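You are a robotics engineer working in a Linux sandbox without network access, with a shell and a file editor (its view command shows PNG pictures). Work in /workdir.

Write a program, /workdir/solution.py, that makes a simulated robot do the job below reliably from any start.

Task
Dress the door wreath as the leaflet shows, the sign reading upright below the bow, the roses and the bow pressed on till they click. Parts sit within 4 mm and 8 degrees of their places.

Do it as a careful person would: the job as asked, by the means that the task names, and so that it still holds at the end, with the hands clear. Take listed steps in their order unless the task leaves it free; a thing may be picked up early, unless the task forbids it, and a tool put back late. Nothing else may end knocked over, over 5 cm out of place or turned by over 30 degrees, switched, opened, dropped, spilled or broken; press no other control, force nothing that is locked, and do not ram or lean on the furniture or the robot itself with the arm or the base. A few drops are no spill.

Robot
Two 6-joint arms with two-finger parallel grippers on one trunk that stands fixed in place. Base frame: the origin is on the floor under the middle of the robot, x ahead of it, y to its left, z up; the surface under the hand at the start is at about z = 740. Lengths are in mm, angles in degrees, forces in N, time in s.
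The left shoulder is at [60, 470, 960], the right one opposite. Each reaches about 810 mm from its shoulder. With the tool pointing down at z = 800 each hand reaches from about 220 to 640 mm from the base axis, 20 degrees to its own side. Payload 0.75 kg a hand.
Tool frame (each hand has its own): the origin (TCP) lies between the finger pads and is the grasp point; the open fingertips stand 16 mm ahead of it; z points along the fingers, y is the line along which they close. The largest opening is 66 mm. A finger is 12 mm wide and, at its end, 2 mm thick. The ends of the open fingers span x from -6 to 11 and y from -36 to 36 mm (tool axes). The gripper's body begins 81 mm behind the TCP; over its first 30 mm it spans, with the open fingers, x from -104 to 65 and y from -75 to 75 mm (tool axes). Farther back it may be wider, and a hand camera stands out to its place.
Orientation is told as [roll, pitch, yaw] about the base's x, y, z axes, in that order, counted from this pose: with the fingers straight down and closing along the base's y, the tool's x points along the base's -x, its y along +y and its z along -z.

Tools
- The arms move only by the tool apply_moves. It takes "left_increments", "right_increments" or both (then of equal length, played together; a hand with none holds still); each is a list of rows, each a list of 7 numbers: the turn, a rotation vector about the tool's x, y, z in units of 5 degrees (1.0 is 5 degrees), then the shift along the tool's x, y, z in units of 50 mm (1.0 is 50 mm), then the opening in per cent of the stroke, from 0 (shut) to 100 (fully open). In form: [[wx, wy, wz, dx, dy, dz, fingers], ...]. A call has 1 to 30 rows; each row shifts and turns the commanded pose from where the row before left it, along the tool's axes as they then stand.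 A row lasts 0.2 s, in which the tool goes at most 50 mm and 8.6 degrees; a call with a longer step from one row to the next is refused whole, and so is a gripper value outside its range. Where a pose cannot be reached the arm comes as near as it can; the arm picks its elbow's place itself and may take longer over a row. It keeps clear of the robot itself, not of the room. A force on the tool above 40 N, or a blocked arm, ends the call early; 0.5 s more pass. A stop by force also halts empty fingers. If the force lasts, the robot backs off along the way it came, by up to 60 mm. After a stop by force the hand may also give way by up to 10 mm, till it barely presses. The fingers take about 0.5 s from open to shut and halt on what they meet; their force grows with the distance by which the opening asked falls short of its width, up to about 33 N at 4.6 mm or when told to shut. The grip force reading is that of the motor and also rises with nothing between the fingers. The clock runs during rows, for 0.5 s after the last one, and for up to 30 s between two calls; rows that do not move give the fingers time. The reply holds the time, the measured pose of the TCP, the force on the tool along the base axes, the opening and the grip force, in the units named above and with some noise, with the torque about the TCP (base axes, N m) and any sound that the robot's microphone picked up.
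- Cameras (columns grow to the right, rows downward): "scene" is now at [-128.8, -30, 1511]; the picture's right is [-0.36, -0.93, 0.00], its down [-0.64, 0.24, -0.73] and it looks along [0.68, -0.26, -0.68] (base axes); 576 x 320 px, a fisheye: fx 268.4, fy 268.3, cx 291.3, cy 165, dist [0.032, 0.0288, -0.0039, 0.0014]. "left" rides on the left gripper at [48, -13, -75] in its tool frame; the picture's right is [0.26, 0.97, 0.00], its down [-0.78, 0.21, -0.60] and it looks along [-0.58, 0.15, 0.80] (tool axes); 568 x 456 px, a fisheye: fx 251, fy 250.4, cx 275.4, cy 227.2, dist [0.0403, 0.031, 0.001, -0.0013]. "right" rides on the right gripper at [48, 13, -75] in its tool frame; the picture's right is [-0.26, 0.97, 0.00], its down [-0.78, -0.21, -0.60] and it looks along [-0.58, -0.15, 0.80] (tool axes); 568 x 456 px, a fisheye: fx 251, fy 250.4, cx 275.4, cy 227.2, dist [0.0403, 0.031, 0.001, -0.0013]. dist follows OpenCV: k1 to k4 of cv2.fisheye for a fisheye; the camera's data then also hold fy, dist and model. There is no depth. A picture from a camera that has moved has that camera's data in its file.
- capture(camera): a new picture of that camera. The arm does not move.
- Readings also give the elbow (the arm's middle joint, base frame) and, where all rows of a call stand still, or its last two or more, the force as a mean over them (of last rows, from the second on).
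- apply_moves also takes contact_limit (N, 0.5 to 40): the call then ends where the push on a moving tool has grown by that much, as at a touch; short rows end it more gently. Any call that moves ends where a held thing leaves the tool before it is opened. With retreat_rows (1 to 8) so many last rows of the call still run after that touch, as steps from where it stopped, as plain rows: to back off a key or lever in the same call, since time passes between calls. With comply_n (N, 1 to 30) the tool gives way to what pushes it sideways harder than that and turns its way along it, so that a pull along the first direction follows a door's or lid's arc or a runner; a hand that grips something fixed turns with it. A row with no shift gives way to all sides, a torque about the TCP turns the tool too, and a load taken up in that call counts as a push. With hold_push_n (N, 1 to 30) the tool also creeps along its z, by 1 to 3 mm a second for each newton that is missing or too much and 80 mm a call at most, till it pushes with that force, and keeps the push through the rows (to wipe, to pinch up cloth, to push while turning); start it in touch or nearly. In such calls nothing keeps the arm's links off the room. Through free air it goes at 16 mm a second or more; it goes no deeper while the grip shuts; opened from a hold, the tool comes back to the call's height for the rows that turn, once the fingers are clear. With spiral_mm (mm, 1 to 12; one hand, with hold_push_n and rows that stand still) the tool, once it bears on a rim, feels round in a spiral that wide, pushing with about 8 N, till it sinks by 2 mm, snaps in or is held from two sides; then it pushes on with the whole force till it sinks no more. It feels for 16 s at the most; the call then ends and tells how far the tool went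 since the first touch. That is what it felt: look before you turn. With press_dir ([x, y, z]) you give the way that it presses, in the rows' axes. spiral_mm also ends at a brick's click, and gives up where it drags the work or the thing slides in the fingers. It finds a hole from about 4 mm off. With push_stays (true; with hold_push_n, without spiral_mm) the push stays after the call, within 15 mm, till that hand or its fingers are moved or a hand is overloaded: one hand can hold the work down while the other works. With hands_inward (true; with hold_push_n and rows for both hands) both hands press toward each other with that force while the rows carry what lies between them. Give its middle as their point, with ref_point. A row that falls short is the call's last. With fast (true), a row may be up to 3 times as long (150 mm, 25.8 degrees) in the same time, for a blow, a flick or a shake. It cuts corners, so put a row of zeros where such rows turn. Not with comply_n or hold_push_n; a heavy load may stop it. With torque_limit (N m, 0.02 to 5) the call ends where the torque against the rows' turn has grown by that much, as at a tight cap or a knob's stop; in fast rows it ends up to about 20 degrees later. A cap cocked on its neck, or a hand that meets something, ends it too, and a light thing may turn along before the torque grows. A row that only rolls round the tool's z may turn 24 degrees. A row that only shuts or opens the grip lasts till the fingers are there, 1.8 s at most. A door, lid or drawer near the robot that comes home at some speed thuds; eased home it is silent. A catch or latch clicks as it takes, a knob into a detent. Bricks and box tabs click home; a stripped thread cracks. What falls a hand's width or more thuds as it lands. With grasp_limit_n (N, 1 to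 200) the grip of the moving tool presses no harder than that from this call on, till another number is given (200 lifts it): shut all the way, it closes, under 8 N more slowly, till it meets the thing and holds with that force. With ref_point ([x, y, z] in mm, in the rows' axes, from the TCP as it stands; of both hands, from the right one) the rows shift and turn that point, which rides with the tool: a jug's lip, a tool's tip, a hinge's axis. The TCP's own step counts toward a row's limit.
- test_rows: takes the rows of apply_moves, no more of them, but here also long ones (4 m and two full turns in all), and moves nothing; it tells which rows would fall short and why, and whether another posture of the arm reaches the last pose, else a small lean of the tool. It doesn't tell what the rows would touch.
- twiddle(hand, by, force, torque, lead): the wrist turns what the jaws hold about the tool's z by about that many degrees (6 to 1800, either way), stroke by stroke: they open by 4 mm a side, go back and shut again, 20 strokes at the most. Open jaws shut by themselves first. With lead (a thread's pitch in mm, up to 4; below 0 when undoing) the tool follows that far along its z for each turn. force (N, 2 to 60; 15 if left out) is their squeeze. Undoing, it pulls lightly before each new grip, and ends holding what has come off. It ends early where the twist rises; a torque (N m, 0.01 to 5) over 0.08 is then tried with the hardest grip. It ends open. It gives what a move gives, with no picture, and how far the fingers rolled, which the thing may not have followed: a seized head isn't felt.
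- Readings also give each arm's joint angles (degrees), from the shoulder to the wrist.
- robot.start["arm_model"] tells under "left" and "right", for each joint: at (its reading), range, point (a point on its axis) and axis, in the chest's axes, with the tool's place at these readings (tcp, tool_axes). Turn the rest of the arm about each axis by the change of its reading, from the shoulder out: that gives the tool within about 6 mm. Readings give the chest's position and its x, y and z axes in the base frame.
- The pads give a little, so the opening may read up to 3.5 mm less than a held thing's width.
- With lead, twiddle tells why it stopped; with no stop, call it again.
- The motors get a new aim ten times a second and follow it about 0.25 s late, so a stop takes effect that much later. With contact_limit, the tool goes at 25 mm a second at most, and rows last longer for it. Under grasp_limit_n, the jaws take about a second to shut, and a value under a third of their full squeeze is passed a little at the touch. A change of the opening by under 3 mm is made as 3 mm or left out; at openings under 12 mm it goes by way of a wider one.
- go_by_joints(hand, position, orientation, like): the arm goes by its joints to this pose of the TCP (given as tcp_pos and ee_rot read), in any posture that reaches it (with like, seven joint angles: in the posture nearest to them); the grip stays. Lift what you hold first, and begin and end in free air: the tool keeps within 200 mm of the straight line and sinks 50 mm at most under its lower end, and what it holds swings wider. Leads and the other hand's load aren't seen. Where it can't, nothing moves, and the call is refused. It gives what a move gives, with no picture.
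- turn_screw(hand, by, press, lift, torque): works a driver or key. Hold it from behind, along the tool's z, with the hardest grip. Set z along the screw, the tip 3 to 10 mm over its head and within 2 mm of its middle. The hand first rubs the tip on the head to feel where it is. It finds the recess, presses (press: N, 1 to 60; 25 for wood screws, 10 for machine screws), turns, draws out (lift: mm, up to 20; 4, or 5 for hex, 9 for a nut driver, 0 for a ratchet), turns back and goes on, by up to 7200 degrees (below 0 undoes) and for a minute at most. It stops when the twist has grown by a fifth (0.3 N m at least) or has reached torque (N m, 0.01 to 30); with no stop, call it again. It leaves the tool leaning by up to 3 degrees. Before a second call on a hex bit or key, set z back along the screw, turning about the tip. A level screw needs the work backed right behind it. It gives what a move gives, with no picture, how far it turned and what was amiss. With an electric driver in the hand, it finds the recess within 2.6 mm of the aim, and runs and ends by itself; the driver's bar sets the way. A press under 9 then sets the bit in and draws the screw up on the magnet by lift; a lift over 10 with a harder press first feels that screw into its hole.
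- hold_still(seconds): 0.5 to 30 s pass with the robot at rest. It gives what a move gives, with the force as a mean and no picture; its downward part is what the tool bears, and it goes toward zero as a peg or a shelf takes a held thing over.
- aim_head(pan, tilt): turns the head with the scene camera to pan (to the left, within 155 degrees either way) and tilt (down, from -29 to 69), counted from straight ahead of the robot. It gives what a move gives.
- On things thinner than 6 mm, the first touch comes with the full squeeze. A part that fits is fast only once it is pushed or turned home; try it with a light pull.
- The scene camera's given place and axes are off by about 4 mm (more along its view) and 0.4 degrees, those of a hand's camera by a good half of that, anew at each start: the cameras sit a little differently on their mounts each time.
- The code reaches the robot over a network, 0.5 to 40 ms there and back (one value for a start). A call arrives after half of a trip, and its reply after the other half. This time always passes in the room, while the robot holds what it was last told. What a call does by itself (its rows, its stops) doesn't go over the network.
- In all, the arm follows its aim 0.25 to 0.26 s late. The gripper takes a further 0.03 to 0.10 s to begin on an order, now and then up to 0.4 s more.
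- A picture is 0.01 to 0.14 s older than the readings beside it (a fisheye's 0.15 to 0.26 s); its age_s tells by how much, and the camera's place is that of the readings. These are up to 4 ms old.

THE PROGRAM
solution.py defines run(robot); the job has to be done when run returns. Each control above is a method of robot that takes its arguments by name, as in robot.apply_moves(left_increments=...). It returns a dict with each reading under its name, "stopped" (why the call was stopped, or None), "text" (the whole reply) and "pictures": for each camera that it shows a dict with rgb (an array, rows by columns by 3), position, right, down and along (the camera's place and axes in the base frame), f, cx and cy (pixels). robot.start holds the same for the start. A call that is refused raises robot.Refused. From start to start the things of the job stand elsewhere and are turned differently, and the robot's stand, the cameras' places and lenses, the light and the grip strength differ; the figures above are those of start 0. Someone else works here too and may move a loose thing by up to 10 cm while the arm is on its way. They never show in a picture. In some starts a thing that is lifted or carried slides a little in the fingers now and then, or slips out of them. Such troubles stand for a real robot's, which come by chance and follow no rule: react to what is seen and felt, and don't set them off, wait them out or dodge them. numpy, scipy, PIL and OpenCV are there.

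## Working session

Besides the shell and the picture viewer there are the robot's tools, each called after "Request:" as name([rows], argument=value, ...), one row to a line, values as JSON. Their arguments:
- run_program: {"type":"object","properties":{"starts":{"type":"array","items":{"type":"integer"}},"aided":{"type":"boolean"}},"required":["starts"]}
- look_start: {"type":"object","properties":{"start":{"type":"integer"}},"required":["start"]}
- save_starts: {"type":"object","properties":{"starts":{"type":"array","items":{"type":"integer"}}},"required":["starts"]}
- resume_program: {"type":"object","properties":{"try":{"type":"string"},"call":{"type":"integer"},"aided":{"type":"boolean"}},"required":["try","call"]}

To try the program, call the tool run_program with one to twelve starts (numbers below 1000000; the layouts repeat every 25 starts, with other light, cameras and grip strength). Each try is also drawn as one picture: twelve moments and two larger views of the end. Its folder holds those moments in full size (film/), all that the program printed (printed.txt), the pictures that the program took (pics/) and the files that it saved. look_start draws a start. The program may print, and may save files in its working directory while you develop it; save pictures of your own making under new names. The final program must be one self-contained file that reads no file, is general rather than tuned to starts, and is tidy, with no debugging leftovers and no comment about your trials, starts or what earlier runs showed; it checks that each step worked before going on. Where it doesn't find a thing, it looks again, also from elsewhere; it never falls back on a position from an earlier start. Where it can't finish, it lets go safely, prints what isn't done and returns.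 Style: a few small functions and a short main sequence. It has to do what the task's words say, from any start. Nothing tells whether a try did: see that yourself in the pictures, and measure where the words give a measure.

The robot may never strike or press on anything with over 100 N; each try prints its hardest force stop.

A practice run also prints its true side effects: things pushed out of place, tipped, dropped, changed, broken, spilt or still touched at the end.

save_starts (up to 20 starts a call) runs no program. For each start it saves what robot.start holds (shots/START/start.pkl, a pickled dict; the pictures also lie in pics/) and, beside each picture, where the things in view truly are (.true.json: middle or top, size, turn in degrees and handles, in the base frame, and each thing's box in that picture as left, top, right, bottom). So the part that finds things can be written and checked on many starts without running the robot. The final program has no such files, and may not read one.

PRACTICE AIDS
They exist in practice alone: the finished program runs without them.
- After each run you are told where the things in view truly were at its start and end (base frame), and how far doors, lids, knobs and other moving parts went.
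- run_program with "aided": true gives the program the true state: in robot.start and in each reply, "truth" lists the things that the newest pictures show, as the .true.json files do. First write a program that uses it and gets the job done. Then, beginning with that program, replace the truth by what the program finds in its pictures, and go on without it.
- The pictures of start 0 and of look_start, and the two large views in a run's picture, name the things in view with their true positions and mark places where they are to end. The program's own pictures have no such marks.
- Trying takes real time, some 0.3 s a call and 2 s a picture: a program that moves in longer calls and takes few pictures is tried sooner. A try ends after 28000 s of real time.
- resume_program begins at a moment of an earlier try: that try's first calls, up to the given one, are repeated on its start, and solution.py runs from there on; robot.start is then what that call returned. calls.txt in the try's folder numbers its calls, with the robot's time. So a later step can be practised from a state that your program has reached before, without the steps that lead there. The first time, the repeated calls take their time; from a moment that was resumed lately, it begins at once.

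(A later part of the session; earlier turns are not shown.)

```bash
cd /workdir && cat dev/src/f_find.py dev/src/g_plan.py dev/src/h_bench.py
```

```text
# ----------------------------------------------------------- finding the parts

BOARD_HALF = np.array([180, 400])
SURE, LIKELY, FAINT = 0.42, 0.3, 0.25  # scores of a fit or a sighting


def tilt_of(pose):
    return arccos(pose[..., 2, 2])


def yaw_of(pose):
    return bearing(pose[..., :2, 0] + pose[..., 1::-1, 1] * [1, -1])


def levelled(pose, point=(0, 0, 0)):
    """The pose set upright about one of its points."""
    return shift(apply(pose, point)) @ turn("z", yaw_of(pose)) @ shift(-np.array(point))


def find_board(views, near):
    places = grid([*near[:2], BOARD], (330, 560))
    wood, = overhead(views, places, warmth)
    yaw, middle, _ = best((yaw, *peak(places, oblong(wood, BOARD_HALF, yaw) - 0.6 * oblong(wood, BOARD_HALF + 30, yaw)))
                          for yaw in range(-15, 16, 3))
    top = box(*np.outer(BOARD_HALF, (-1, 1)), (0,))
    return refine(views, [top], warmth, shift(middle) @ turn("z", yaw), [6, 6, 0.01, 0.01, 0.01, 2], (10, 6, 4))[0]


def fitted(kind, views, pose, reaches=(6, 4, 3, 3), spread=6):
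    """The pose of a part, refined from a guess, and how well it fits."""
    lean = 1 if kind.clicks and tilt_of(pose) < 10 else 5
    return refine(views, kind.solids, kind.feature, pose, [spread] * 3 + [lean, lean, 1.6 * spread], reaches,
                  shift(middle_of(kind, pose)))


def squeezed(kind, held, grasp):
    """A part's pose in the tool's frame once the pads have closed on it: midway between them and square to them."""
    pinch, along = apply(held, kind.pinch * UP), held[:3, :3] @ np.cross(UP, grasp[:3, 1])
    square = along * [1, 0, 1]
    return shift(pinch * [1, 0, 1], np.degrees(np.cross(along, square / norm(square)))) @ shift(-pinch) @ held


def in_hand(glances, kind, grasped):
    """The pose of a held part in the tool's frame. All glances come from one side, so it stays close to the grasp."""
    sigma = np.array([1.1, 0.7, 1.1, *((0.7, 2, 0.7) if kind is SIGN else (3, 0.8, 3))]) / np.sqrt(len(glances))
    pose, score = refine(glances, kind.solids, kind.feature, grasped, sigma, frame=shift(apply(grasped, kind.pinch * UP)))
    TRACE("in_hand", kind.name, round(score, 2), (pose - grasped)[:3, 3], rotvec(pose @ inverse(grasped)), draw=(glances[-1:], kind, pose))
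    return pose


def right_way_up(views, sign):
    """The sign's pose with the bulk of its lettering, the small letters, in its lower half."""
    writing, = overhead(views, apply(sign, grid([0, 0, 4.5], (14, 70), 1)), ink)
    return sign if writing[:10].mean() > writing[-10:].mean() else sign @ turn("z", 180)


def recognise(kind, views, near):
    """The pose of the part of this kind near a place, and how well it fits the close views."""
    levels = [grid(near + rise * UP, 2 * kind.radius + 30) for rise in (-9, -3, 3, 9, 17, 25)]
    middle, clue = best(peak(places, kind.score(*overhead(views, places, *kind.clues)) - ramp(norm(places - near), 20, 120))
                        for places in levels)
    tries = []
    for attitudes in kind.rests:
        rough = [fitted(kind, views, pose, (12, 8, 4)) for pose in shift(middle) @ attitudes @ shift(-np.array(kind.middle))]
        tries += [fitted(kind, views, shift(nudge) @ pose, (8, 5, 3, 3)) for pose, _ in sorted(rough, key=lambda found: -found[1])[:3]
                  for nudge in 7 * np.r_[np.eye(3), -np.eye(3), [[0, 0, 0]]]]
    pose, score = best((pose, score - 0.03 * (tilt_of(pose) > 25)) for pose, score in tries)
    if kind.clicks and tilt_of(pose) < (15 if kind is BOW else 30):
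        pose, score = fitted(kind, views, levelled(pose, kind.middle))
    return right_way_up(views, pose) if kind is SIGN else pose, min(score, clue)


def spot(views, region, weight, missing, known):
    """(kind, rough pose, score) of what looks like the missing parts; the places of other parts count less."""
    sightings, known = [], list(known)
    for kind in filter(missing.get, (RED, ROSETTE, SIGN, BOW, WHITE, LOOP)):
        places = region + (kind.middle[2] - 2 + 10 * (kind is SIGN)) * UP
        score = weight(kind, places) * kind.score(*overhead(views, places, *kind.clues))
        for other, pose in known:
            taken = gaps(places, cylinders([(other, pose)])) < 15
            score = np.where(taken, 0 if other is kind else np.minimum(score, FAINT + 0.05 * score), score)
        for count in range(missing[kind] + 2):
            place, value = peak(places, score)
            score = score * (norm(places - place) > 1.5 * kind.radius)
            sightings.append((kind, shift(place - kind.middle), value if count < missing[kind] else min(value, SURE)))
        known += [(kind, pose) for other, pose, value in sightings if other is kind and value > SURE]
    return [sighting for sighting in sightings if sighting[2] > FAINT]


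# ---------------------------------------------------------------- planning

SPINS, TILTS, HOVER = np.arange(0, 360, 6), np.arange(-90, 91, 5), 32
EASY, FAIR, HARD = 3, 8, 16  # bounds of strain


def grasps(kind):
    """Tool poses in a part's frame, by the direction and the amount of the hand's lean."""
    deep = kind.pinch - kind.grip
    points = np.c_[5 + 0.12 * np.clip(TILTS, -45, 45) * (not deep), 0 * TILTS, 16 - deep + 0 * TILTS]
    return leaning(kind.pinch * UP, SPINS[:, None], TILTS) @ shift(-points)


def opening(kind):
    return min(kind.width + (14 if kind.grip < 10 else 20), 66)


def hand_points(width):
    """Points that outline the fingers, the camera and the gripper's body."""
    rim = [(x, y, z) for x in (-104, -60, -20, 20, 65) for y in range(-75, 76, 25) for z in (-81, -111)
           if abs(y) == 75 or x in (-104, 65) or z == -81]
    return np.concatenate(finger_solids(width, 4)[:2] + [box((24, 34), (-width / 2 - 23, width / 2 + 23), (-54,)), rim])


def floor(board, points):
    return np.where((abs(apply(inverse(board), points)[..., :2]) < BOARD_HALF).all(-1), BOARD, TABLE)


def strain(bench, arm, kind, poses, obstacles):
    """How awkward each tool pose is; infinite where it is out of reach or the hand would hit something."""
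    margin = np.minimum(arm.margin(poses), arm.margin(shift(HOVER * UP) @ poses) + 3)
    cost, near = np.full(margin.shape, np.inf), (margin > 0.5) & (poses[..., 2, 2] < -0.5)
    points, q = apply(poses[near], hand_points(opening(kind))), arm.solve(poses[near])
    gap = np.full(len(points), 30.0)
    for x, y, radius, top in obstacles:
        gap = np.minimum(gap, np.maximum(np.hypot(points[..., 0] - x, points[..., 1] - y) - radius, points[..., 2] - top).min(1))
    low = (points[..., 2] - floor(bench.board, points)).min(1)
    x, y, z = np.moveaxis(apply(inverse(bench.board), points), -1, 0)
    beyond = np.maximum(np.minimum(x - 190 - z / 3, 330 - abs(y)), np.minimum(y - 430, 70 - z)).max(1, initial=0)
    tried = sum(4 * (norm((poses[near] - pose)[:, :3, 3]) < 40) * (norm((poses[near] - pose)[:, :3, :3].reshape(-1, 9)) < 0.6)
                for pose in bench.failed)
    cost[near] = (tried + 4 * np.exp(-margin[near] / 8) + 8 * np.exp(-margin[near] / 1.5) + np.exp(-(q[:, 4] - 12) / 12)
                  + (q[:, 3] / 110) ** 2 + (q[:, 5] / 160) ** 2 + np.minimum(beyond / 15, 3)
                  + np.where((gap > -1) & (low > -1), 6 * np.exp(-gap / 4) + 2 * np.exp(-low / 3), np.inf))
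    return cost


def table(bench, arm, kind, pose):
    """Strain of every grasp of a part at a pose."""
    cost, allowed = np.full((len(SPINS), len(TILTS)), np.inf), np.isin(SPINS, kind.spins)
    cost[allowed] = strain(bench, arm, kind, pose @ grasps(kind)[allowed], bench.obstacles(kind, pose))
    return cost + ((TILTS - 30) / 70) ** 2


def onward(bench, arm, kind, goal):
    """Strain of every grasp at a goal, with the part in whichever of its like turns is easiest."""
    cost = table(bench, arm, kind, goal)
    return np.min([np.roll(cost, angle // 6, 0) for angle in range(0, 360, kind.period)], 0)


def plays(bench, kind, pose):
    """(pose, cost) of the ways in which the fingers may come at a part: askew where it gives, higher where it lies flat."""
    pose = levelled(pose) if tilt_of(pose) < 7 else pose
    pose = shift(UP * max(0, floor(bench.board, pose[:3, 3]) + 1 - apply(pose, kind.grip * UP)[2])) @ pose
    angles = range(-kind.play, kind.play + 1, 10)
    return [(pose @ shift(kind.grip * UP, [0, a, b]) @ shift(-kind.grip * UP), (a * a + b * b) / 150) for a in angles for b in angles]


def distrust(reach, grasp):
    """Extra strain of taking a part straight to its seat where the fingers came at it much askew."""
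    return HARD * (norm(rotvec(inverse(reach) @ grasp)) > 16)


def best_grasp(bench, kind, pose, goals):
    """(arm, tool pose in the part's frame, grasp, strain) of the easiest way to take a part to one of the (goal, cost)."""
    options = [(None, None, None, np.inf)]
    for arm in bench.arms:
        takings = [(inverse(pose) @ aim, table(bench, arm, kind, aim) + extra) for aim, extra in plays(bench, kind, pose)]
        if min(cost.min() for _, cost in takings) < np.inf:
            first, *others = [onward(bench, arm, kind, goal) + extra for goal, extra in goals]
            for askew, cost in takings:
                cost += np.min([first + distrust(askew, np.eye(4)), *others], 0)
                grasp = grasps(kind).reshape(-1, 4, 4)[cost.argmin()]
                options.append((arm, askew @ grasp, grasp, cost.min()))
    return min(options, key=lambda option: option[-1])


def best_goal(bench, arm, goals):
    """(index, turn about its axis, strain) of the goal that is easiest for the part as it lies in the fingers."""
    turns = turn("z", np.arange(0, 360, arm.load.period))
    costs = np.array([strain(bench, arm, arm.load, goal @ turns @ inverse(arm.held), bench.obstacles(arm.load, goal)) + extra
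                      for goal, extra in goals])
    index, like = np.unravel_index(costs.argmin(), costs.shape)
    return index, turns[like], costs.min()


def resting_places(bench, kind, attitude, near, count, keep_off=()):
    """Poses on free patches of the board near a place, for a part in an attitude and turned in various ways."""
    places = grid([20, 0, 0], BOARD_HALF - kind.radius // 2 - [40, 20], 15).reshape(-1, 3)
    places, centre, poses = apply(bench.board, places), bench.ring[:3, 3] - (DISC - BOARD) * UP, []
    places = np.array([*places[norm(places - centre) > 100]] + [centre] * (kind is ROSETTE))
    obstacles = np.array([*bench.obstacles(kind, attitude, np.inf), *keep_off, *bench.blocked])
    lowest = apply(attitude, np.concatenate(kind.solids))[:, 2].min()
    centred = shift(-middle_of(kind, attitude) * [1, 1, 0] - lowest * UP) @ attitude
    for turned in turn("z", np.arange(0, 360 if tilt_of(attitude) > 10 else kind.period, 30)) @ centred:
        room = np.min([gaps(places + [x, y, 0], obstacles) - radius for x, y, radius, _ in cylinders([(kind, turned)])], 0)
        cost = np.where(room > 8, norm(places - near) - 3 * np.minimum(room, 30), np.inf)
        for _ in range(count):
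            if np.isfinite(cost.min()):
                poses.append(shift(places[cost.argmin()]) @ turned)
                cost[norm(places - places[cost.argmin()]) < 80] = np.inf
    return poses


def stopovers(bench, kind, attitude, pose, seat):
    """(resting place, cost of going on from there to a seat), near the middle and near the part's present pose."""
    bringing = [onward(bench, arm, kind, seat) for arm in bench.arms]
    nears = np.array([330, seat[1, 3] / 3, BOARD]), pose[:3, 3] * [0.8, 1, 1]
    return [(place, 2 + min(HARD, *((table(bench, arm, kind, place) + cost).min() for arm, cost in zip(bench.arms, bringing))))
            for near in nears for place in resting_places(bench, kind, attitude, near, 3)]


# --------------------------------------------------------------- the work bench

BOARD_PINS = [(x, y) for x in (-130, -45, 40) for y in (-190, -275, -360)] + [(133, -297)]
BATTENS = [(x, y) for x in range(-140, -89, 10) for y in (205, 325)]


class Bench:
    """What is known of the board, the ring, the parts on it and the loose parts."""

    def __init__(self, robot):
        self.robot, self.arms = robot, [Arm(robot, "right"), Arm(robot, "left")]
        self.board, self.ring, self.placed, self.sightings = None, None, [], []
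        self.blocked, self.failed, self.misses = [], [], 0  # resting places, grasps and aims that did not work
        self.released = {}  # where a part of each kind last left the fingers

    def nearest_arm(self, place):
        return min(self.arms, key=lambda arm: norm(arm.shoulder - place))

    def use(self, arm):
        """Send the other arm out of this one's way."""
        for other in self.arms:
            if other is not arm:
                other.home()
        return arm

    def seat(self, kind, pegs):
        return self.ring @ seat_on_ring(kind, pegs)

    def missing(self, kind):
        return len(kind.seats) - sum(other is kind for other, _ in self.placed)

    def pinned(self, pegs):
        """Whether something has clicked onto these pegs."""
        return any(kind.clicks and others[0] in pegs for kind, others in self.placed)

    def on_ring(self):
        return [(kind, self.seat(kind, pegs)) for kind, pegs in self.placed]

    def candidates(self, kind):
        """(rough pose, score) of what looks like a loose part of a kind, the surest first."""
        return sorted(((pose, score) for other, pose, score in self.sightings if other is kind), key=lambda found: -found[1])

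    def loose(self):
        return [(kind, pose) for kind in LEAFLET_ORDER for pose, score in self.candidates(kind)[:self.missing(kind)] if score > SURE]

    def forget(self, kind, pose):
        self.sightings = [seen for seen in self.sightings if not same_part(kind, pose, *seen[:2])]

    def take(self, kind, pose):
        """A part has been picked up, from the table or off the ring."""
        self.forget(kind, pose)
        self.placed = [entry for entry, part in zip(self.placed, self.on_ring()) if not same_part(kind, pose, *part)]

    def obstacles(self, kind, pose, within=200):
        """Cylinders around all else that stands near a part."""
        others = [part for part in self.loose() + self.on_ring() if not same_part(kind, pose, *part)]
        fixed = [(self.ring, PEGS, 3, PEG_TOP), (self.board, np.array(BOARD_PINS + BATTENS) @ np.eye(2, 3), 3, BOARD + 8)]
        fixed += [(self.ring, 100 * heading(np.arange(0, 360, 15)), 22, DISC - 4)] * (kind is not VINE)
        rows = np.concatenate([cylinders(others)] + [[[x, y, radius, top] for x, y, _ in apply(frame, points)]
                                                     for frame, points, radius, top in fixed])
        return rows[norm(rows[:, :2] - pose[:2, 3]) < within]

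    def plausibility(self, kind, places):
        """Less than one on the ring and beyond the board's left, near and far edges, where other things are."""
        x, y, _ = np.moveaxis(apply(inverse(self.board), places), -1, 0)
        on_ring = abs(norm((places - self.ring[:3, 3])[..., :2]) - 100) < 45
        return np.where(on_ring | (x > 190) & (y > -230) | (y > 420) | (x < -190), 0.45 if kind is ROSETTE else 0.5, 1)

    def note(self, arm, views):
        """Take in what an arm's survey shows."""
        self.follow_ring(views, whole=True)
        region = grid(self.board[:3, 3] + [30, -270 * arm.side, 0], (300, 380))
        found = spot(views, region, self.plausibility, {kind: self.missing(kind) for kind in LEAFLET_ORDER}, self.on_ring())
        self.sightings = found + [(kind, pose, score) for kind, pose, score in self.sightings
                                  if arm.side * (pose[1, 3] - self.board[1, 3]) > 40
                                  and not any(same_part(kind, pose, *seen[:2]) for seen in found)]
        TRACE("note", arm.name, [(k.name[:3], *middle_of(k, p)[:2].round().astype(int).tolist(), round(float(s), 2)) for k, p, s in found if s > SURE])

    def survey(self, arm, attempt=0):
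        middle = self.board[:3, 3] + 10 * UP + 40 * min(attempt, 1) * heading(140 * attempt)
        self.note(arm, survey_views(self.use(arm), middle))

    def marks(self):
        """Solids on the ring, and the feature of each; of the loop only the eye stays put."""
        covered = {peg for _, pegs in self.placed for peg in pegs}
        marks = [(solid + PEGS[peg], whiteness) for peg in range(8) if peg not in covered for solid in PEG.solids]
        return tuple(zip(*marks, *((apply(seat_on_ring(kind, pegs), solid), kind.feature) for kind, pegs in self.placed
                                   for solid in kind.solids[:1 if kind is LOOP else None])))

    def follow_ring(self, views, whole=False):
        """Fit the ring's pose to the views and tell whether it fits; views of the whole ring also show where it has gone."""
        marks = self.marks()

        def tried(place, yaw):
            return refine(views, *marks, shift([*place[:2], DISC]) @ turn("z", yaw), [5, 5, 1, 0.3, 0.3, 3], (12, 8, 5, 3, 3))

        pose, score = tried(self.ring[:3, 3], yaw_of(self.ring))
        if whole and score < SURE:
            place = ring_centre(views, self.ring[:3, 3], 150)[0]
            pose, score = best([(pose, score + 0.03)] + [tried(place, yaw_of(self.ring) + angle) for angle in range(-21, 22, 7)])
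        TRACE("ring", round(score, 2), pose[:3, 3], round(yaw_of(pose), 1), (pose - self.ring)[:3, 3], ring=pose, draw=(views[-1:], marks[0], pose))
        if score > LIKELY:
            self.ring = top_first(views, pose) if whole and not self.placed else pose
        return score > LIKELY

    def find_ring(self, arm):
        if not self.follow_ring(close_views(arm, self.ring[:3, 3], 230), whole=True):
            raise Trouble("the ring is not in sight")

    def mask(self, views, kinds):
        """Leave the parts of some kinds that are on the ring out of what the views show."""
        for view, (kind, pose) in product(views, self.on_ring()):
            view.hide(pose, kind.solids * (kind in kinds), 4)

    def inspect(self, kind, guess, arm=None):
        """The pose of a part as close views show it near a guess, or None."""
        near = middle_of(kind, guess)
        arm = self.use(arm or self.nearest_arm(near))
        views = close_views(arm, near, 200 if kind is SIGN else 150)
        self.mask(views, [kind])
        pose, score = recognise(kind, views, near)
        TRACE("inspect", kind.name, round(score, 2), pose[:3, 3], round(tilt_of(pose)), round(yaw_of(pose)), draw=(views, kind, pose), part=(kind, pose))
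        self.forget(kind, guess)
        if score > (FAINT if self.plausibility(kind, pose[:3, 3]) == 1 else LIKELY):
            self.forget(kind, pose)
            self.sightings.append((kind, pose, 1))
            return pose


def same_part(kind, pose, other, other_pose):
    return kind is other and norm((middle_of(kind, pose) - middle_of(kind, other_pose))[:2]) < kind.radius + 10


def scene_ring(robot):
    """The ring's middle as the head's camera shows it."""
    for pan, tilt in ((0, 48), (25, 40), (-25, 40)):
        robot.aim_head(pan=pan, tilt=tilt)
        robot.hold_still(seconds=0.5)
        centre, score = ring_centre([View(robot.capture(camera="scene")["pictures"]["scene"])], (490, 0), (250, 350))
        TRACE("scene", centre, score)
        if score > 0.08:
            return centre
    raise Trouble("the ring is not in sight")


def calibrate_arms(bench):
    """Calibrate both arms on the ring and bring them into one frame; all is done anew where the ring has been moved."""
    rings, centre = {}, scene_ring(bench.robot)
    for attempt in range(8):
        arm = next(arm for arm in bench.arms if arm not in rings)
        arm.errors, arm.base = np.zeros(15), np.eye(4)
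        views = ring_views(arm, centre)
        arm.home()
        errors, ring, scores = calibrate(arm, views, centre)
        before, centre = centre, scene_ring(bench.robot)
        TRACE("calibrate", arm.name, errors, np.round(scores, 2), ring[:3, 3])
        if norm(centre - before) > 8:
            rings = {}
        elif min(scores) > 0.3 - 0.07 * attempt:
            arm.errors, rings[arm] = errors, ring
        if len(rings) == 2:
            right, left = bench.arms
            pegs_apart = np.rint((yaw_of(rings[left]) - yaw_of(rings[right])) / 45)
            bench.ring, left.base = rings[right], rings[right] @ turn("z", 45 * pegs_apart) @ inverse(rings[left])
            return
    raise Trouble("the arms could not be calibrated on the ring")


def get_bearings(bench):
    """Calibrate the arms and survey the table; tells whether that worked."""
    try:
        for arm in bench.arms:
            arm.home()
        calibrate_arms(bench)
        views = {arm: survey_views(bench.use(arm), bench.ring[:3, 3] - 15 * UP) for arm in bench.arms}
    except Trouble as trouble:
        print(f"Looking round failed: {trouble}.")
        return False
    bench.board = find_board(sum(views.values(), []), bench.ring[:3, 3])
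    TRACE("board", bench.board[:3, 3], yaw_of(bench.board))
    for arm in bench.arms:
        bench.note(arm, views[arm])
    return True
```

```bash
cd /workdir && cat dev/src/i_moves.py dev/src/j_main.py dev/src/x_log.py dev/e16.py
```

```text
# ---------------------------------------------------------------- handling

SEARCH = [(-1, 0), (-3, 0), (1, 0), (-1, 2), (-1, 0), (-1, -2)]  # mm along and across the line of sight


def lifted(pose, height):
    return shift(height * UP) @ pose


def grab(arm, kind, tool):
    """Come down from above a tool pose and close the fingers on a part."""
    tips = (5, 0, 16)
    arm.settle(lifted(tool, HOVER), tips, 1.5, 4)
    arm.line(tool, 10, free=False)
    arm.settle(tool, tips, 1.4, 3 if kind.width > 40 else 1.5)
    arm.fingers(0, grasp_limit_n=20 if kind in (SIGN, PEG, LEAF, WIRE) else 40)
    TRACE("grab", kind.name, arm.width, apply(arm.tool(), tips) - apply(tool, tips), arm.joints)
    if abs(arm.width - kind.width) > 3 + kind.width / 10:
        raise Trouble(f"the fingers did not close on the {kind.name} as they should")


def release(arm, kind):
    """Open the fingers, only a little over a flat part, and rise clear of what they held."""
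    arm.fingers(min(arm.width + (14 if kind.clicks else 7), 66))
    arm.load = None
    arm.line(arm.raised(arm.tool(), arm.tool()[2, 3] + HOVER), 10)
    arm.fingers(opening(kind))


def pick(bench, arm, kind, pose, reach, grasp):
    """Take a loose part; reach is the tool's pose in the part's frame, grasp what it is once the part has straightened."""
    bench.failed.append(pose @ reach)
    bench.use(arm).fingers(opening(kind))
    arm.travel(lifted(pose @ reach, HOVER))
    view = arm.look()
    seen, score = refine([view], kind.solids, kind.feature, pose, [2, 2, 1, 1, 1, 2], (12, 8, 5, 3), shift(middle_of(kind, pose)))
    TRACE("last look", kind.name, round(score, 2), (seen - pose)[:3, 3], draw=([view], kind, seen), part=(kind, seen))
    if score < FAINT:
        raise Trouble(f"the {kind.name} is no longer where it was")
    grab(arm, kind, seen @ reach)
    bench.take(kind, pose)
    arm.load, arm.origin, arm.glances, arm.clicked = kind, seen, [], False
    arm.held = arm.grasped = squeezed(kind, inverse(arm.tool()) @ seen, grasp)
    arm.line(arm.raised(arm.tool(), arm.tool()[2, 3] + HOVER), 10, free=False)
    arm.look()
    bench.failed.pop()


def steer(arm, goal, within=0.8):
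    """Bring the held part to a pose through free air."""
    arm.line(goal @ inverse(arm.held), 10)
    arm.settle(goal @ inverse(arm.held), arm.held[:3, 3], within, 2.5 * within)


def above(arm, goal):
    """How far the held part is above a pose."""
    return (arm.tool() @ arm.held - goal)[2, 3]


def sink(arm, goal):
    """Lower the held part toward a pose; how far it stays above it."""
    arm.line(goal @ inverse(arm.held), 5, free=False)
    return above(arm, goal)


def set_down(bench, arm, goal):
    """Put the held part down; a place at which something is in the way is not tried again."""
    kind = arm.load
    bench.blocked.append([*middle_of(kind, goal)[:2], 30, DISC])
    arm.travel(lifted(goal, HOVER + 15) @ inverse(arm.held))
    arm.look()
    steer(arm, lifted(goal, 8), 1.5)
    if sink(arm, lifted(goal, -1)) < 1.5:
        sink(arm, lifted(goal, -3))
    release(arm, kind)
    bench.blocked.pop()
    bench.sightings.append((kind, goal, 1))


def press_home(arm, seat):
    """Feel for the hole, then press harder and harder till the part clicks; stop where it has missed its peg."""
    arm.seek()
    found = arm.tool()
    TRACE("seek", arm.clicked, (arm.tool() @ arm.held - seat)[:3, 3])
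    with suppress(Trouble):
        for force in (13, 18, 23, 28):
            if not arm.clicked and -6 - force / 10 < above(arm, seat) < 6.5:
                arm.press(found, force)
                TRACE("press", force, arm.clicked, (arm.tool() @ arm.held - seat)[:3, 3])
        arm.follow([arm.joints], free=False)
    return arm.clicked


def slide_home(arm, seat):
    """Lower a part that is on its peg's tip; where it catches on the peg's shoulder, feel for the way on."""
    if arm.load is not SIGN:
        sink(arm, lifted(seat, -0.5))
    for _ in range(3):
        TRACE("slide", (arm.tool() @ arm.held - seat)[:3, 3])
        if above(arm, seat) > 3.5:
            arm.seek()


def approach(bench, arm, local):
    """Go above a tool pose that is given in the ring's frame; a view from there, to which the ring has been fitted."""
    for again in (False, True):
        arm.travel(arm.raised(bench.ring @ local))
        view = arm.look()
        if bench.follow_ring([view]) or again:
            return view
        bench.find_ring(arm)


def thread(bench, arm, pegs, like):
    """Lower the held part onto its pegs. After a miss, aim a little to one side; the loop and the bow need a new grasp then."""
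    kind = arm.load
    local, tips = seat_on_ring(kind, pegs) @ like, PEG_TOP - DISC - 11.5 * kind.clicks
    for _ in range(1 if kind in (LOOP, BOW) else 3):
        view = approach(bench, arm, local @ inverse(arm.held))
        steer(arm, lifted(bench.ring @ local, tips + 9), 2)
        bench.follow_ring([view, arm.look()])
        sight = turn("z", bearing((bench.ring @ local - view.pose)[:3, 3]))
        seat = shift(apply(sight, (*SEARCH[bench.misses % len(SEARCH)], 0))) @ bench.ring @ local
        steer(arm, lifted(seat, tips + 5))
        TRACE("hover", (arm.tool() @ arm.held - seat)[:3, 3], arm.joints.round(), look=arm, pegs=pegs)
        lag = sink(arm, lifted(seat, tips - 9.5 * (not kind.clicks)))
        TRACE("sink", lag)
        if press_home(arm, seat) if kind.clicks else lag < 5.5:
            bench.misses = 0
            return kind.clicks or slide_home(arm, seat)
        bench.misses += 1
        arm.line(lifted(arm.tool(), tips + 9 - above(arm, seat)), 5, free=False)
    raise Trouble(f"the {kind.name} would not go onto its peg")


def put_back(bench, arm):
    """Set the held part down on a free patch, upright if the arm can, or else where it came from."""
    arm.line(arm.raised(arm.tool()), 15, free=False)
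    goals = [(arm.origin, 8)] + [(pose, extra) for attitude, extra in ((np.eye(4), 0), (arm.tool() @ arm.held, 5))
                                 for pose in resting_places(bench, arm.load, attitude, arm.shoulder * [7, 0.5, 0.8], 4)]
    index, like, cost = best_goal(bench, arm, goals)
    TRACE("put back", index, round(cost, 1), goals[index][0][:3, 3])
    set_down(bench, arm, goals[index][0] @ like)


def let_go(bench):
    """Set down what a hand still holds, open the fingers and raise the hands."""
    for arm in bench.arms:
        if arm.load and not arm.holds():
            x, y, _ = middle_of(arm.load, arm.tool() @ arm.held)
            bench.released[arm.load] = [shift(np.array([x, y, DISC]) - arm.load.middle)]
        for _ in range(3):
            if arm.holds() and not arm.clicked:
                with suppress(Trouble):
                    put_back(bench, arm)
        arm.load = None
        with suppress(Trouble):
            arm.fingers(min(arm.width + 20, 66))
            arm.travel(arm.raised(arm.tool()))


def carry(bench, kind, pose, goal_lists):
    """Pick a part up for one of the (goal, cost); later lists of them count only while the earlier ones are a strain.

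    The arm, the index of the goal that suits the part as it lies in the fingers, the goal, and the part's turn there."""
    goals, cost = [], np.inf
    for more in filter(None, goal_lists):
        goals += more
        arm, reach, grasp, cost = best_grasp(bench, kind, pose, goals)
        TRACE("plan", kind.name, len(goals), arm and arm.name, round(cost, 1))
        if cost < FAIR:
            break
    if cost == np.inf:
        raise Trouble(f"the {kind.name} is out of reach")
    pick(bench, arm, kind, pose, reach, grasp)
    index, like, cost = best_goal(bench, arm, [(goals[0][0], distrust(reach, grasp)), *goals[1:]])
    TRACE("goal", index, round(cost, 1))
    if cost == np.inf:
        raise Trouble(f"the {kind.name} lies badly in the fingers")
    return arm, index, goals[index][0], like


def move_aside(bench, kind, guess, keep_off):
    pose = bench.inspect(kind, guess)
    if pose is not None:
        near = bench.nearest_arm(pose[:3, 3]).shoulder * [7, 0.5, 0.8]
        places = ([(goal, 0) for goal in resting_places(bench, kind, attitude, near, 4, keep_off)] for attitude in (np.eye(4), pose))
        arm, _, goal, like = carry(bench, kind, pose, places)
        set_down(bench, arm, goal @ like)


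def take_hold(bench, holds, motion=np.eye(4)):
    """Close the fingers on the easiest of some (kind, pose) on the ring, in a way that also suits it after a motion."""
    moved = copy(bench)
    moved.ring = motion @ bench.ring
    costs = [[table(bench, arm, kind, pose) + table(moved, arm, kind, motion @ pose) for kind, pose in holds] for arm in bench.arms]
    side, hold, spin, tilt = np.unravel_index(np.argmin(costs), np.shape(costs))
    arm, (kind, pose) = bench.arms[side], holds[hold]
    TRACE("take hold", kind.name, motion[:3, 3], arm.name, hold, np.min(costs))
    if np.min(costs) > 2 * HARD:
        raise Trouble(f"the {kind.name} on the ring is out of reach")
    local = inverse(bench.ring) @ pose @ grasps(kind)[spin, tilt]
    bench.failed.append(bench.ring @ local)
    bench.use(arm).fingers(opening(kind))
    approach(bench, arm, local)
    arm.line(lifted(bench.ring @ local, HOVER))
    grab(arm, kind, bench.ring @ local)
    bench.failed.pop()
    return arm, kind


def twist(bench, kind, pegs, pose, angle):
    """Turn a part on its peg back by the angle that it is off."""
    others = copy(bench)
    others.placed = [entry for entry in bench.placed if entry != (kind, pegs)]
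    arm, handle = take_hold(others, handles(kind, pose))
    bench.ring, seat = others.ring, others.seat(kind, pegs)
    arm.line(seat @ turn("z", -angle) @ inverse(seat) @ arm.tool(), 5, free=False)
    release(arm, handle)


def slide_ring(bench, holds, motion):
    """Move the ring on the board by one of some (kind, pose) on it."""
    arm, handle = take_hold(bench, holds, motion)
    arm.line(motion @ arm.tool(), 6, free=False)
    bench.ring = motion @ bench.ring
    release(arm, handle)
    bench.find_ring(arm)


def turn_ring(bench):
    """Turn the bare ring by its vine till its top is the far side."""
    for _ in range(8):
        try:
            bench.find_ring(bench.use(bench.nearest_arm(bench.ring[:3, 3])))
            angle = np.clip(wrap(yaw_of(bench.board) - yaw_of(bench.ring)), -50, 50)
            if abs(angle) < 15:
                return
            holds = [(VINE, bench.ring @ turn("z", 45 * peg + 22.5) @ shift(PEGS[0])) for peg in range(8)]
            slide_ring(bench, holds, bench.ring @ turn("z", angle) @ inverse(bench.ring))
        except Trouble as trouble:
            TRACE("TROUBLE", trouble)
            let_go(bench)


def best_pull(bench, toward, reluctance):
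    """(peg, step, cylinders swept, loose parts in the way, gain) of the pull that brings the ring nearest to a place."""
    pulls, centre = [(None, None, None, [], 12)], bench.ring[:3, 3]
    for peg, length in product(range(2, 7), range(15, 140, 5)):
        step = length * heading(yaw_of(bench.ring) + 45 * peg)
        sweep = np.array([[*(centre + share * step)[:2], 126, DISC] for share in (0.4, 0.7, 1)])
        x, y, _ = apply(inverse(bench.board), centre + step)
        blockers = [part for part in bench.loose() if (gaps(cylinders([part]), sweep) < cylinders([part])[:, 2]).any()]
        if x > -75 and abs(y) < 58 and SIGN not in (kind for kind, _ in blockers):
            gain = norm(centre[:2] - toward) - norm((centre + step)[:2] - toward)
            pulls.append((peg, step, sweep, blockers, gain - reluctance * len(blockers)))
    return best(pulls)


def draw_ring(bench, toward, reluctance=40):
    """Slide the ring over the free middle of the board toward a place; loose parts in its way are moved first."""
    for _ in range(3):
        peg, step, sweep, blockers, _ = best_pull(bench, toward, reluctance)
        if peg is None:
            return
        try:
            for kind, pose in blockers:
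                move_aside(bench, kind, pose, sweep + [0, 0, 20, 0])
            rose = [(kind, bench.seat(kind, pegs)) for kind, pegs in bench.placed if kind.clicks and peg in pegs]
            slide_ring(bench, rose or [(PEG, bench.ring @ shift(PEGS[peg]))], shift(step))
        except Trouble as trouble:
            TRACE("TROUBLE", trouble)
            let_go(bench)


# ------------------------------------------------------------------ the job

def choices(bench, kind, pegs, attempt):
    """Rough poses of the loose parts of a kind; the nearest to the seat comes first, and another on each new attempt."""
    poses = [pose for other, pose in bench.loose() if other is kind]
    poses.sort(key=lambda pose: norm((pose - bench.seat(kind, pegs))[:3, 3]))
    first = attempt % max(len(poses), 1)
    return poses[first:] + poses[:first]


def find(bench, kind, pegs, attempt):
    """The pose of a loose part of a kind; both hands look, and from other places, where the first look fails."""
    likely = [bench.nearest_arm(pose[:3, 3]) for pose in choices(bench, kind, pegs, attempt)[:1]]
    for again, arms in enumerate((likely, bench.arms, bench.arms)):
        for arm in arms:
            bench.survey(arm, attempt + again)
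        sure = choices(bench, kind, pegs, attempt)
        faint = [pose for pose, _ in bench.candidates(kind)[len(sure):len(sure) + 2 * again]]
        for guess in bench.released.pop(kind, []) + sure + faint:
            pose = bench.inspect(kind, guess)
            if pose is not None:
                return pose
    raise Trouble(f"no loose {kind.name} is in sight")


def bring_within_reach(bench, kind, pegs, attempt):
    """Draw the ring toward the arm on the part's side where the seat is a strain for it."""
    for pose in choices(bench, kind, pegs, attempt)[:1]:
        arm = bench.nearest_arm(pose[:3, 3])
        costs = {arm: onward(bench, arm, kind, bench.seat(kind, pegs)).min() for arm in bench.arms}
        TRACE("reach", kind.name, pegs, arm.name, list(costs.values()))
        if costs[arm] > EASY:
            draw_ring(bench, (300, -120 * arm.side), 40 if min(costs.values()) < FAIR else 3)


def deliver(bench, kind, pegs, pose):
    """Take a part to its seat, by way of resting places where one grasp does not do."""
    for _ in range(4):
        seat = bench.seat(kind, pegs)
        goal_lists = chain([[(seat, 0)]], (stopovers(bench, kind, attitude, pose, seat) for attitude in (np.eye(4), pose)))
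        arm, index, goal, like = carry(bench, kind, pose, goal_lists)
        if index == 0:
            thread(bench, arm, pegs, like)
            bench.placed.append((kind, pegs))
            return release(arm, kind)
        set_down(bench, arm, goal @ like)
        pose = bench.inspect(kind, goal @ like)
        if pose is None:
            break
    raise Trouble(f"the {kind.name} did not get to its peg")


def seen_at_seat(bench, kind, pegs):
    """The pose of a part on its pegs as close views show it, or None; the other hand looks where one fails."""
    middle = middle_of(kind, bench.seat(kind, pegs))
    for arm in sorted(bench.arms, key=lambda arm: norm(arm.tool()[:3, 3] - middle)):
        views = close_views(bench.use(arm), middle, 200 if kind is SIGN else 150)
        bench.follow_ring(views, whole=True)
        bench.mask(views, [] if kind.clicks else [RED, WHITE, BOW])
        seat = bench.seat(kind, pegs)
        starts = [lifted(seat, 10)] + [seat @ turn("z", angle) for angle in (0, -12, 12, -24, 24)]
        pose, score = best(refine(views, kind.solids, kind.feature, start, [1.5, 1.5, 2, 3, 4, 5]) for start in starts)
        TRACE("check", kind.name, round(score, 2), (inverse(seat) @ pose)[:3, 3], round(tilt_of(pose), 1), round(wrap(yaw_of(inverse(seat) @ pose), kind.period), 1), draw=(views, kind, pose), part=(kind, pose), ring=bench.ring)
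        if score > LIKELY:
            return pose


def true_up(bench, kind, pegs):
    """Check a part on the ring: put it on anew where it is not down on its peg, and turn it where it is askew."""
    pinned = bench.pinned(pegs)
    for _ in range(4):
        pose = seen_at_seat(bench, kind, pegs)
        if pose is None:
            bench.placed = [entry for entry in bench.placed if pinned or entry != (kind, pegs)]
            bench.released[kind] = [bench.seat(kind, pegs)]
            raise Trouble(f"the {kind.name} is not seen at its place")
        error = inverse(bench.seat(kind, pegs)) @ pose
        angle = wrap(yaw_of(error), kind.period)
        if not pinned and (norm(error[:3, 3]) > 5 or tilt_of(error) > (15 if kind is LOOP else 3 if kind is SIGN else 7)):
            deliver(bench, kind, pegs, pose)
        elif abs(angle) > (5.5 if kind is BOW else 4.5):
            twist(bench, kind, pegs, pose, angle)
        else:
            return
    raise Trouble(f"the {kind.name} does not lie as it should")


def mount(bench, kind, pegs):
    """Fill one seat or check it, starting anew after whatever goes wrong; what is still amiss then, or None."""
    for attempt in range(8):
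        try:
            if (kind, pegs) not in bench.placed:
                bring_within_reach(bench, kind, pegs, attempt)
                deliver(bench, kind, pegs, find(bench, kind, pegs, attempt))
            if kind not in (RED, WHITE):
                true_up(bench, kind, pegs)
            return None
        except Trouble as trouble:
            TRACE("TROUBLE", trouble)
            amiss = str(trouble)
            let_go(bench)
            if attempt > 0 and bench.pinned(pegs):
                break
    return amiss


def dress(bench, amiss):
    """Put the parts on in the leaflet's order; those that can still turn are checked again before and after the bow."""
    turn_ring(bench)
    draw_ring(bench, (330, 0))
    for kind in (ROSETTE, SIGN, LOOP, RED, WHITE, ROSETTE, LOOP, BOW, ROSETTE, LOOP):
        for pegs in kind.seats:
            amiss[kind, pegs] = mount(bench, kind, pegs)
            if (kind, pegs) not in bench.placed:
                return


def run(robot):
    bench = Bench(robot)
    TRACE("bench", bench=bench)
    amiss = {(kind, pegs): "not put on" for kind in LEAFLET_ORDER for pegs in kind.seats}
    if any(get_bearings(bench) for _ in range(3)):
        dress(bench, amiss)
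    for arm in bench.arms:
        with suppress(Trouble):
            arm.home()
    for (kind, pegs), reason in amiss.items():
        if reason:
            print(f"Not done: the {kind.name} on the {PEG_NAMES[pegs[0]]} peg ({reason}).")
    if not any(amiss.values()):
        print("The wreath is dressed.")




# ---- development logging
import pickle, time, traceback, os
LOG=[]; KEEP={}; STATE={'n':0,'truth':[],'img':0,'t0':time.time(),'caps':0}
np.set_printoptions(precision=1,suppress=True,linewidth=250,legacy='1.25') if np.__version__[0]=='2' else np.set_printoptions(precision=1,suppress=True,linewidth=250)
def say(*a): print(f'[{STATE["n"]}]',*a,file=open('notes.txt','a'))
KN={'red rose head':RED,'white rose head':WHITE,'leaf rosette':ROSETTE,'gold bow':BOW,'hanging loop':LOOP,'welcome sign':SIGN}
def tpose(t):
    k=KN[t['name']]; off={BOW:[12,0,0],LOOP:[-31.5,0,0],ROSETTE:[0,4.2,0]}.get(k,[0,0,0]); z=t['foot_top_z'][0]
    return shift([*t['centre'][:2],z])@turn('z',t['yaw']+90)@shift(off)
def crop(view,c,half,solids=(),n=240):
    eye=view.pose[:3,3]; d=np.asarray(c,float)-eye; D=norm(d); d/=D
    r=np.cross(d,[0,0,1.] if eye[2]>300 else [-.7,0,-.7]); r/=norm(r); u=np.cross(r,d); a=np.linspace(-half,half,n)
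    uv=view.project(c+a[None,:,None]*r-a[:,None,None]*u).astype(np.float32)
    im=cv2.remap((np.clip(view.colour,0,1)*255).astype(np.uint8),uv,None,cv2.INTER_CUBIC)
    if len(solids):
        P,N,_=outline(view.project,solids,4.0); ok=sample(view.clear,view.project(P))[0]>.9; Q=P-eye; Q=Q*(D/np.maximum(Q@d,1e-3))[:,None]
        for x,y in zip((Q@r)[ok],(Q@u)[ok]):
            if abs(x)<half and abs(y)<half: cv2.circle(im,(int(round((x+half)/(2*half)*(n-1))),int(round((half-y)/(2*half)*(n-1)))),1,(0,255,255),-1)
    return im
def TRACE(*a,draw=None,ring=None,part=None,look=None,pegs=None,only=True,bench=None):
  if bench: KEEP["bench"]=bench
  if not only: return
  try:
    a=[round(float(x),2) if isinstance(x,(float,np.floating)) else x for x in a]; T=STATE['truth']
    if look is not None and T:
        STATE['spy'].capture(camera=look.name); T=STATE['truth']; R=STATE.get('ring'); b=KEEP['bench']
        if R is not None:
            seat=R@turn('z',45*np.rint((yaw_of(b.ring)-yaw_of(R))/45))@seat_on_ring(look.load,pegs); c=[t for t in T if KN.get(t['name']) is look.load and t['foot_top_z'][0]>790]
            if c: t=min(c,key=lambda t:norm(tpose(t)[:2,3]-seat[:2,3])); a+=['TRUE',(tpose(t)-seat)[:3,3],'tilt',t['tilt'],'yaw',round(wrap(t['yaw']+90-yaw_of(seat),look.load.period))]
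    if ring is not None and STATE.get('ring') is not None: a+=['ringerr',(ring-STATE['ring'])[:2,3],round(wrap(yaw_of(ring)-yaw_of(STATE['ring']),45),1)]
    if part is not None:
        c=[t for t in T if KN.get(t['name']) is part[0]]
        if c: t=min(c,key=lambda t:norm(tpose(t)[:3,3]-part[1][:3,3])); a+=['parterr',(part[1]-tpose(t))[:3,3],'T',t['tilt'],'yaw',round(wrap(yaw_of(part[1])-t['yaw']-90,part[0].period))]
    if draw is not None:
        V,k,P=draw; S=[apply(P,s) for s in getattr(k,'solids',k)]; pts=np.concatenate(S); c=(pts.min(0)+pts.max(0))/2; half=max(50,1.15*norm(pts-c).max())
        os.makedirs('draw',exist_ok=True)
        for v in V[:3]:
            STATE['img']+=1; im=crop(v,c,half,S); cv2.putText(im,f'{STATE["img"]} {a[0]}',(2,12),0,.45,(255,255,0),1); cv2.imwrite(f'draw/{STATE["img"]}.jpg',im[...,::-1])
        a+=[f'#{STATE["img"]}']
    say(*a)
    if a[0]=='TROUBLE': print(STATE['n'],a[1])
  except Exception: say('trace failed',a,traceback.format_exc()[-300:])
class Spy:
    def __init__(s,robot): s.r=robot; s.start=robot.start; s.Refused=robot.Refused
    def __getattr__(s,name):
        def call(**kw):
            assert STATE['n']<KEEP.get('limit',2700),'too many calls'
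            r=getattr(s.r,name)(**kw); STATE['n']+=1
            if name=='capture':
                STATE['caps']+=1; STATE['truth']=r.get('truth',[])
                for t in STATE['truth']:
                    if 'vine' in t['name']: STATE['ring']=shift([*t['centre'][:2],DISC])@turn('z',t['yaw']+90)
            h=[l for l in r['text'].split('\n') if 'heard' in l]
            if h or r['stopped']: say('   >>',h,r['stopped'])
            LOG.append((name,kw,{k:v for k,v in r.items() if k!='pictures'})); return r
        return call
main=run
def run(robot):
    spy=STATE['spy']=Spy(robot); t=time.time()
    try: main(spy)
    except Exception: say(traceback.format_exc()); print(traceback.format_exc()[-600:])
    finally:
        say('real time',time.time()-t,'cpu',time.process_time(),'pictures',STATE['caps'])
        pickle.dump(LOG,open('log.pkl','wb'))
        if 'bench' in KEEP: pickle.dump({a.name:(a.errors,a.base,a.mount) for a in KEEP['bench'].arms},open('cal.pkl','wb'))
def main(robot):
    bench=KEEP['bench']=Bench(robot); get_bearings(bench)
    say('EXP yaw',yaw_of(bench.ring),yaw_of(STATE['ring']))
    turn_ring(bench); say('EXP yaw',yaw_of(bench.ring),yaw_of(STATE['ring']))
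    draw_ring(bench,(330,0))
```

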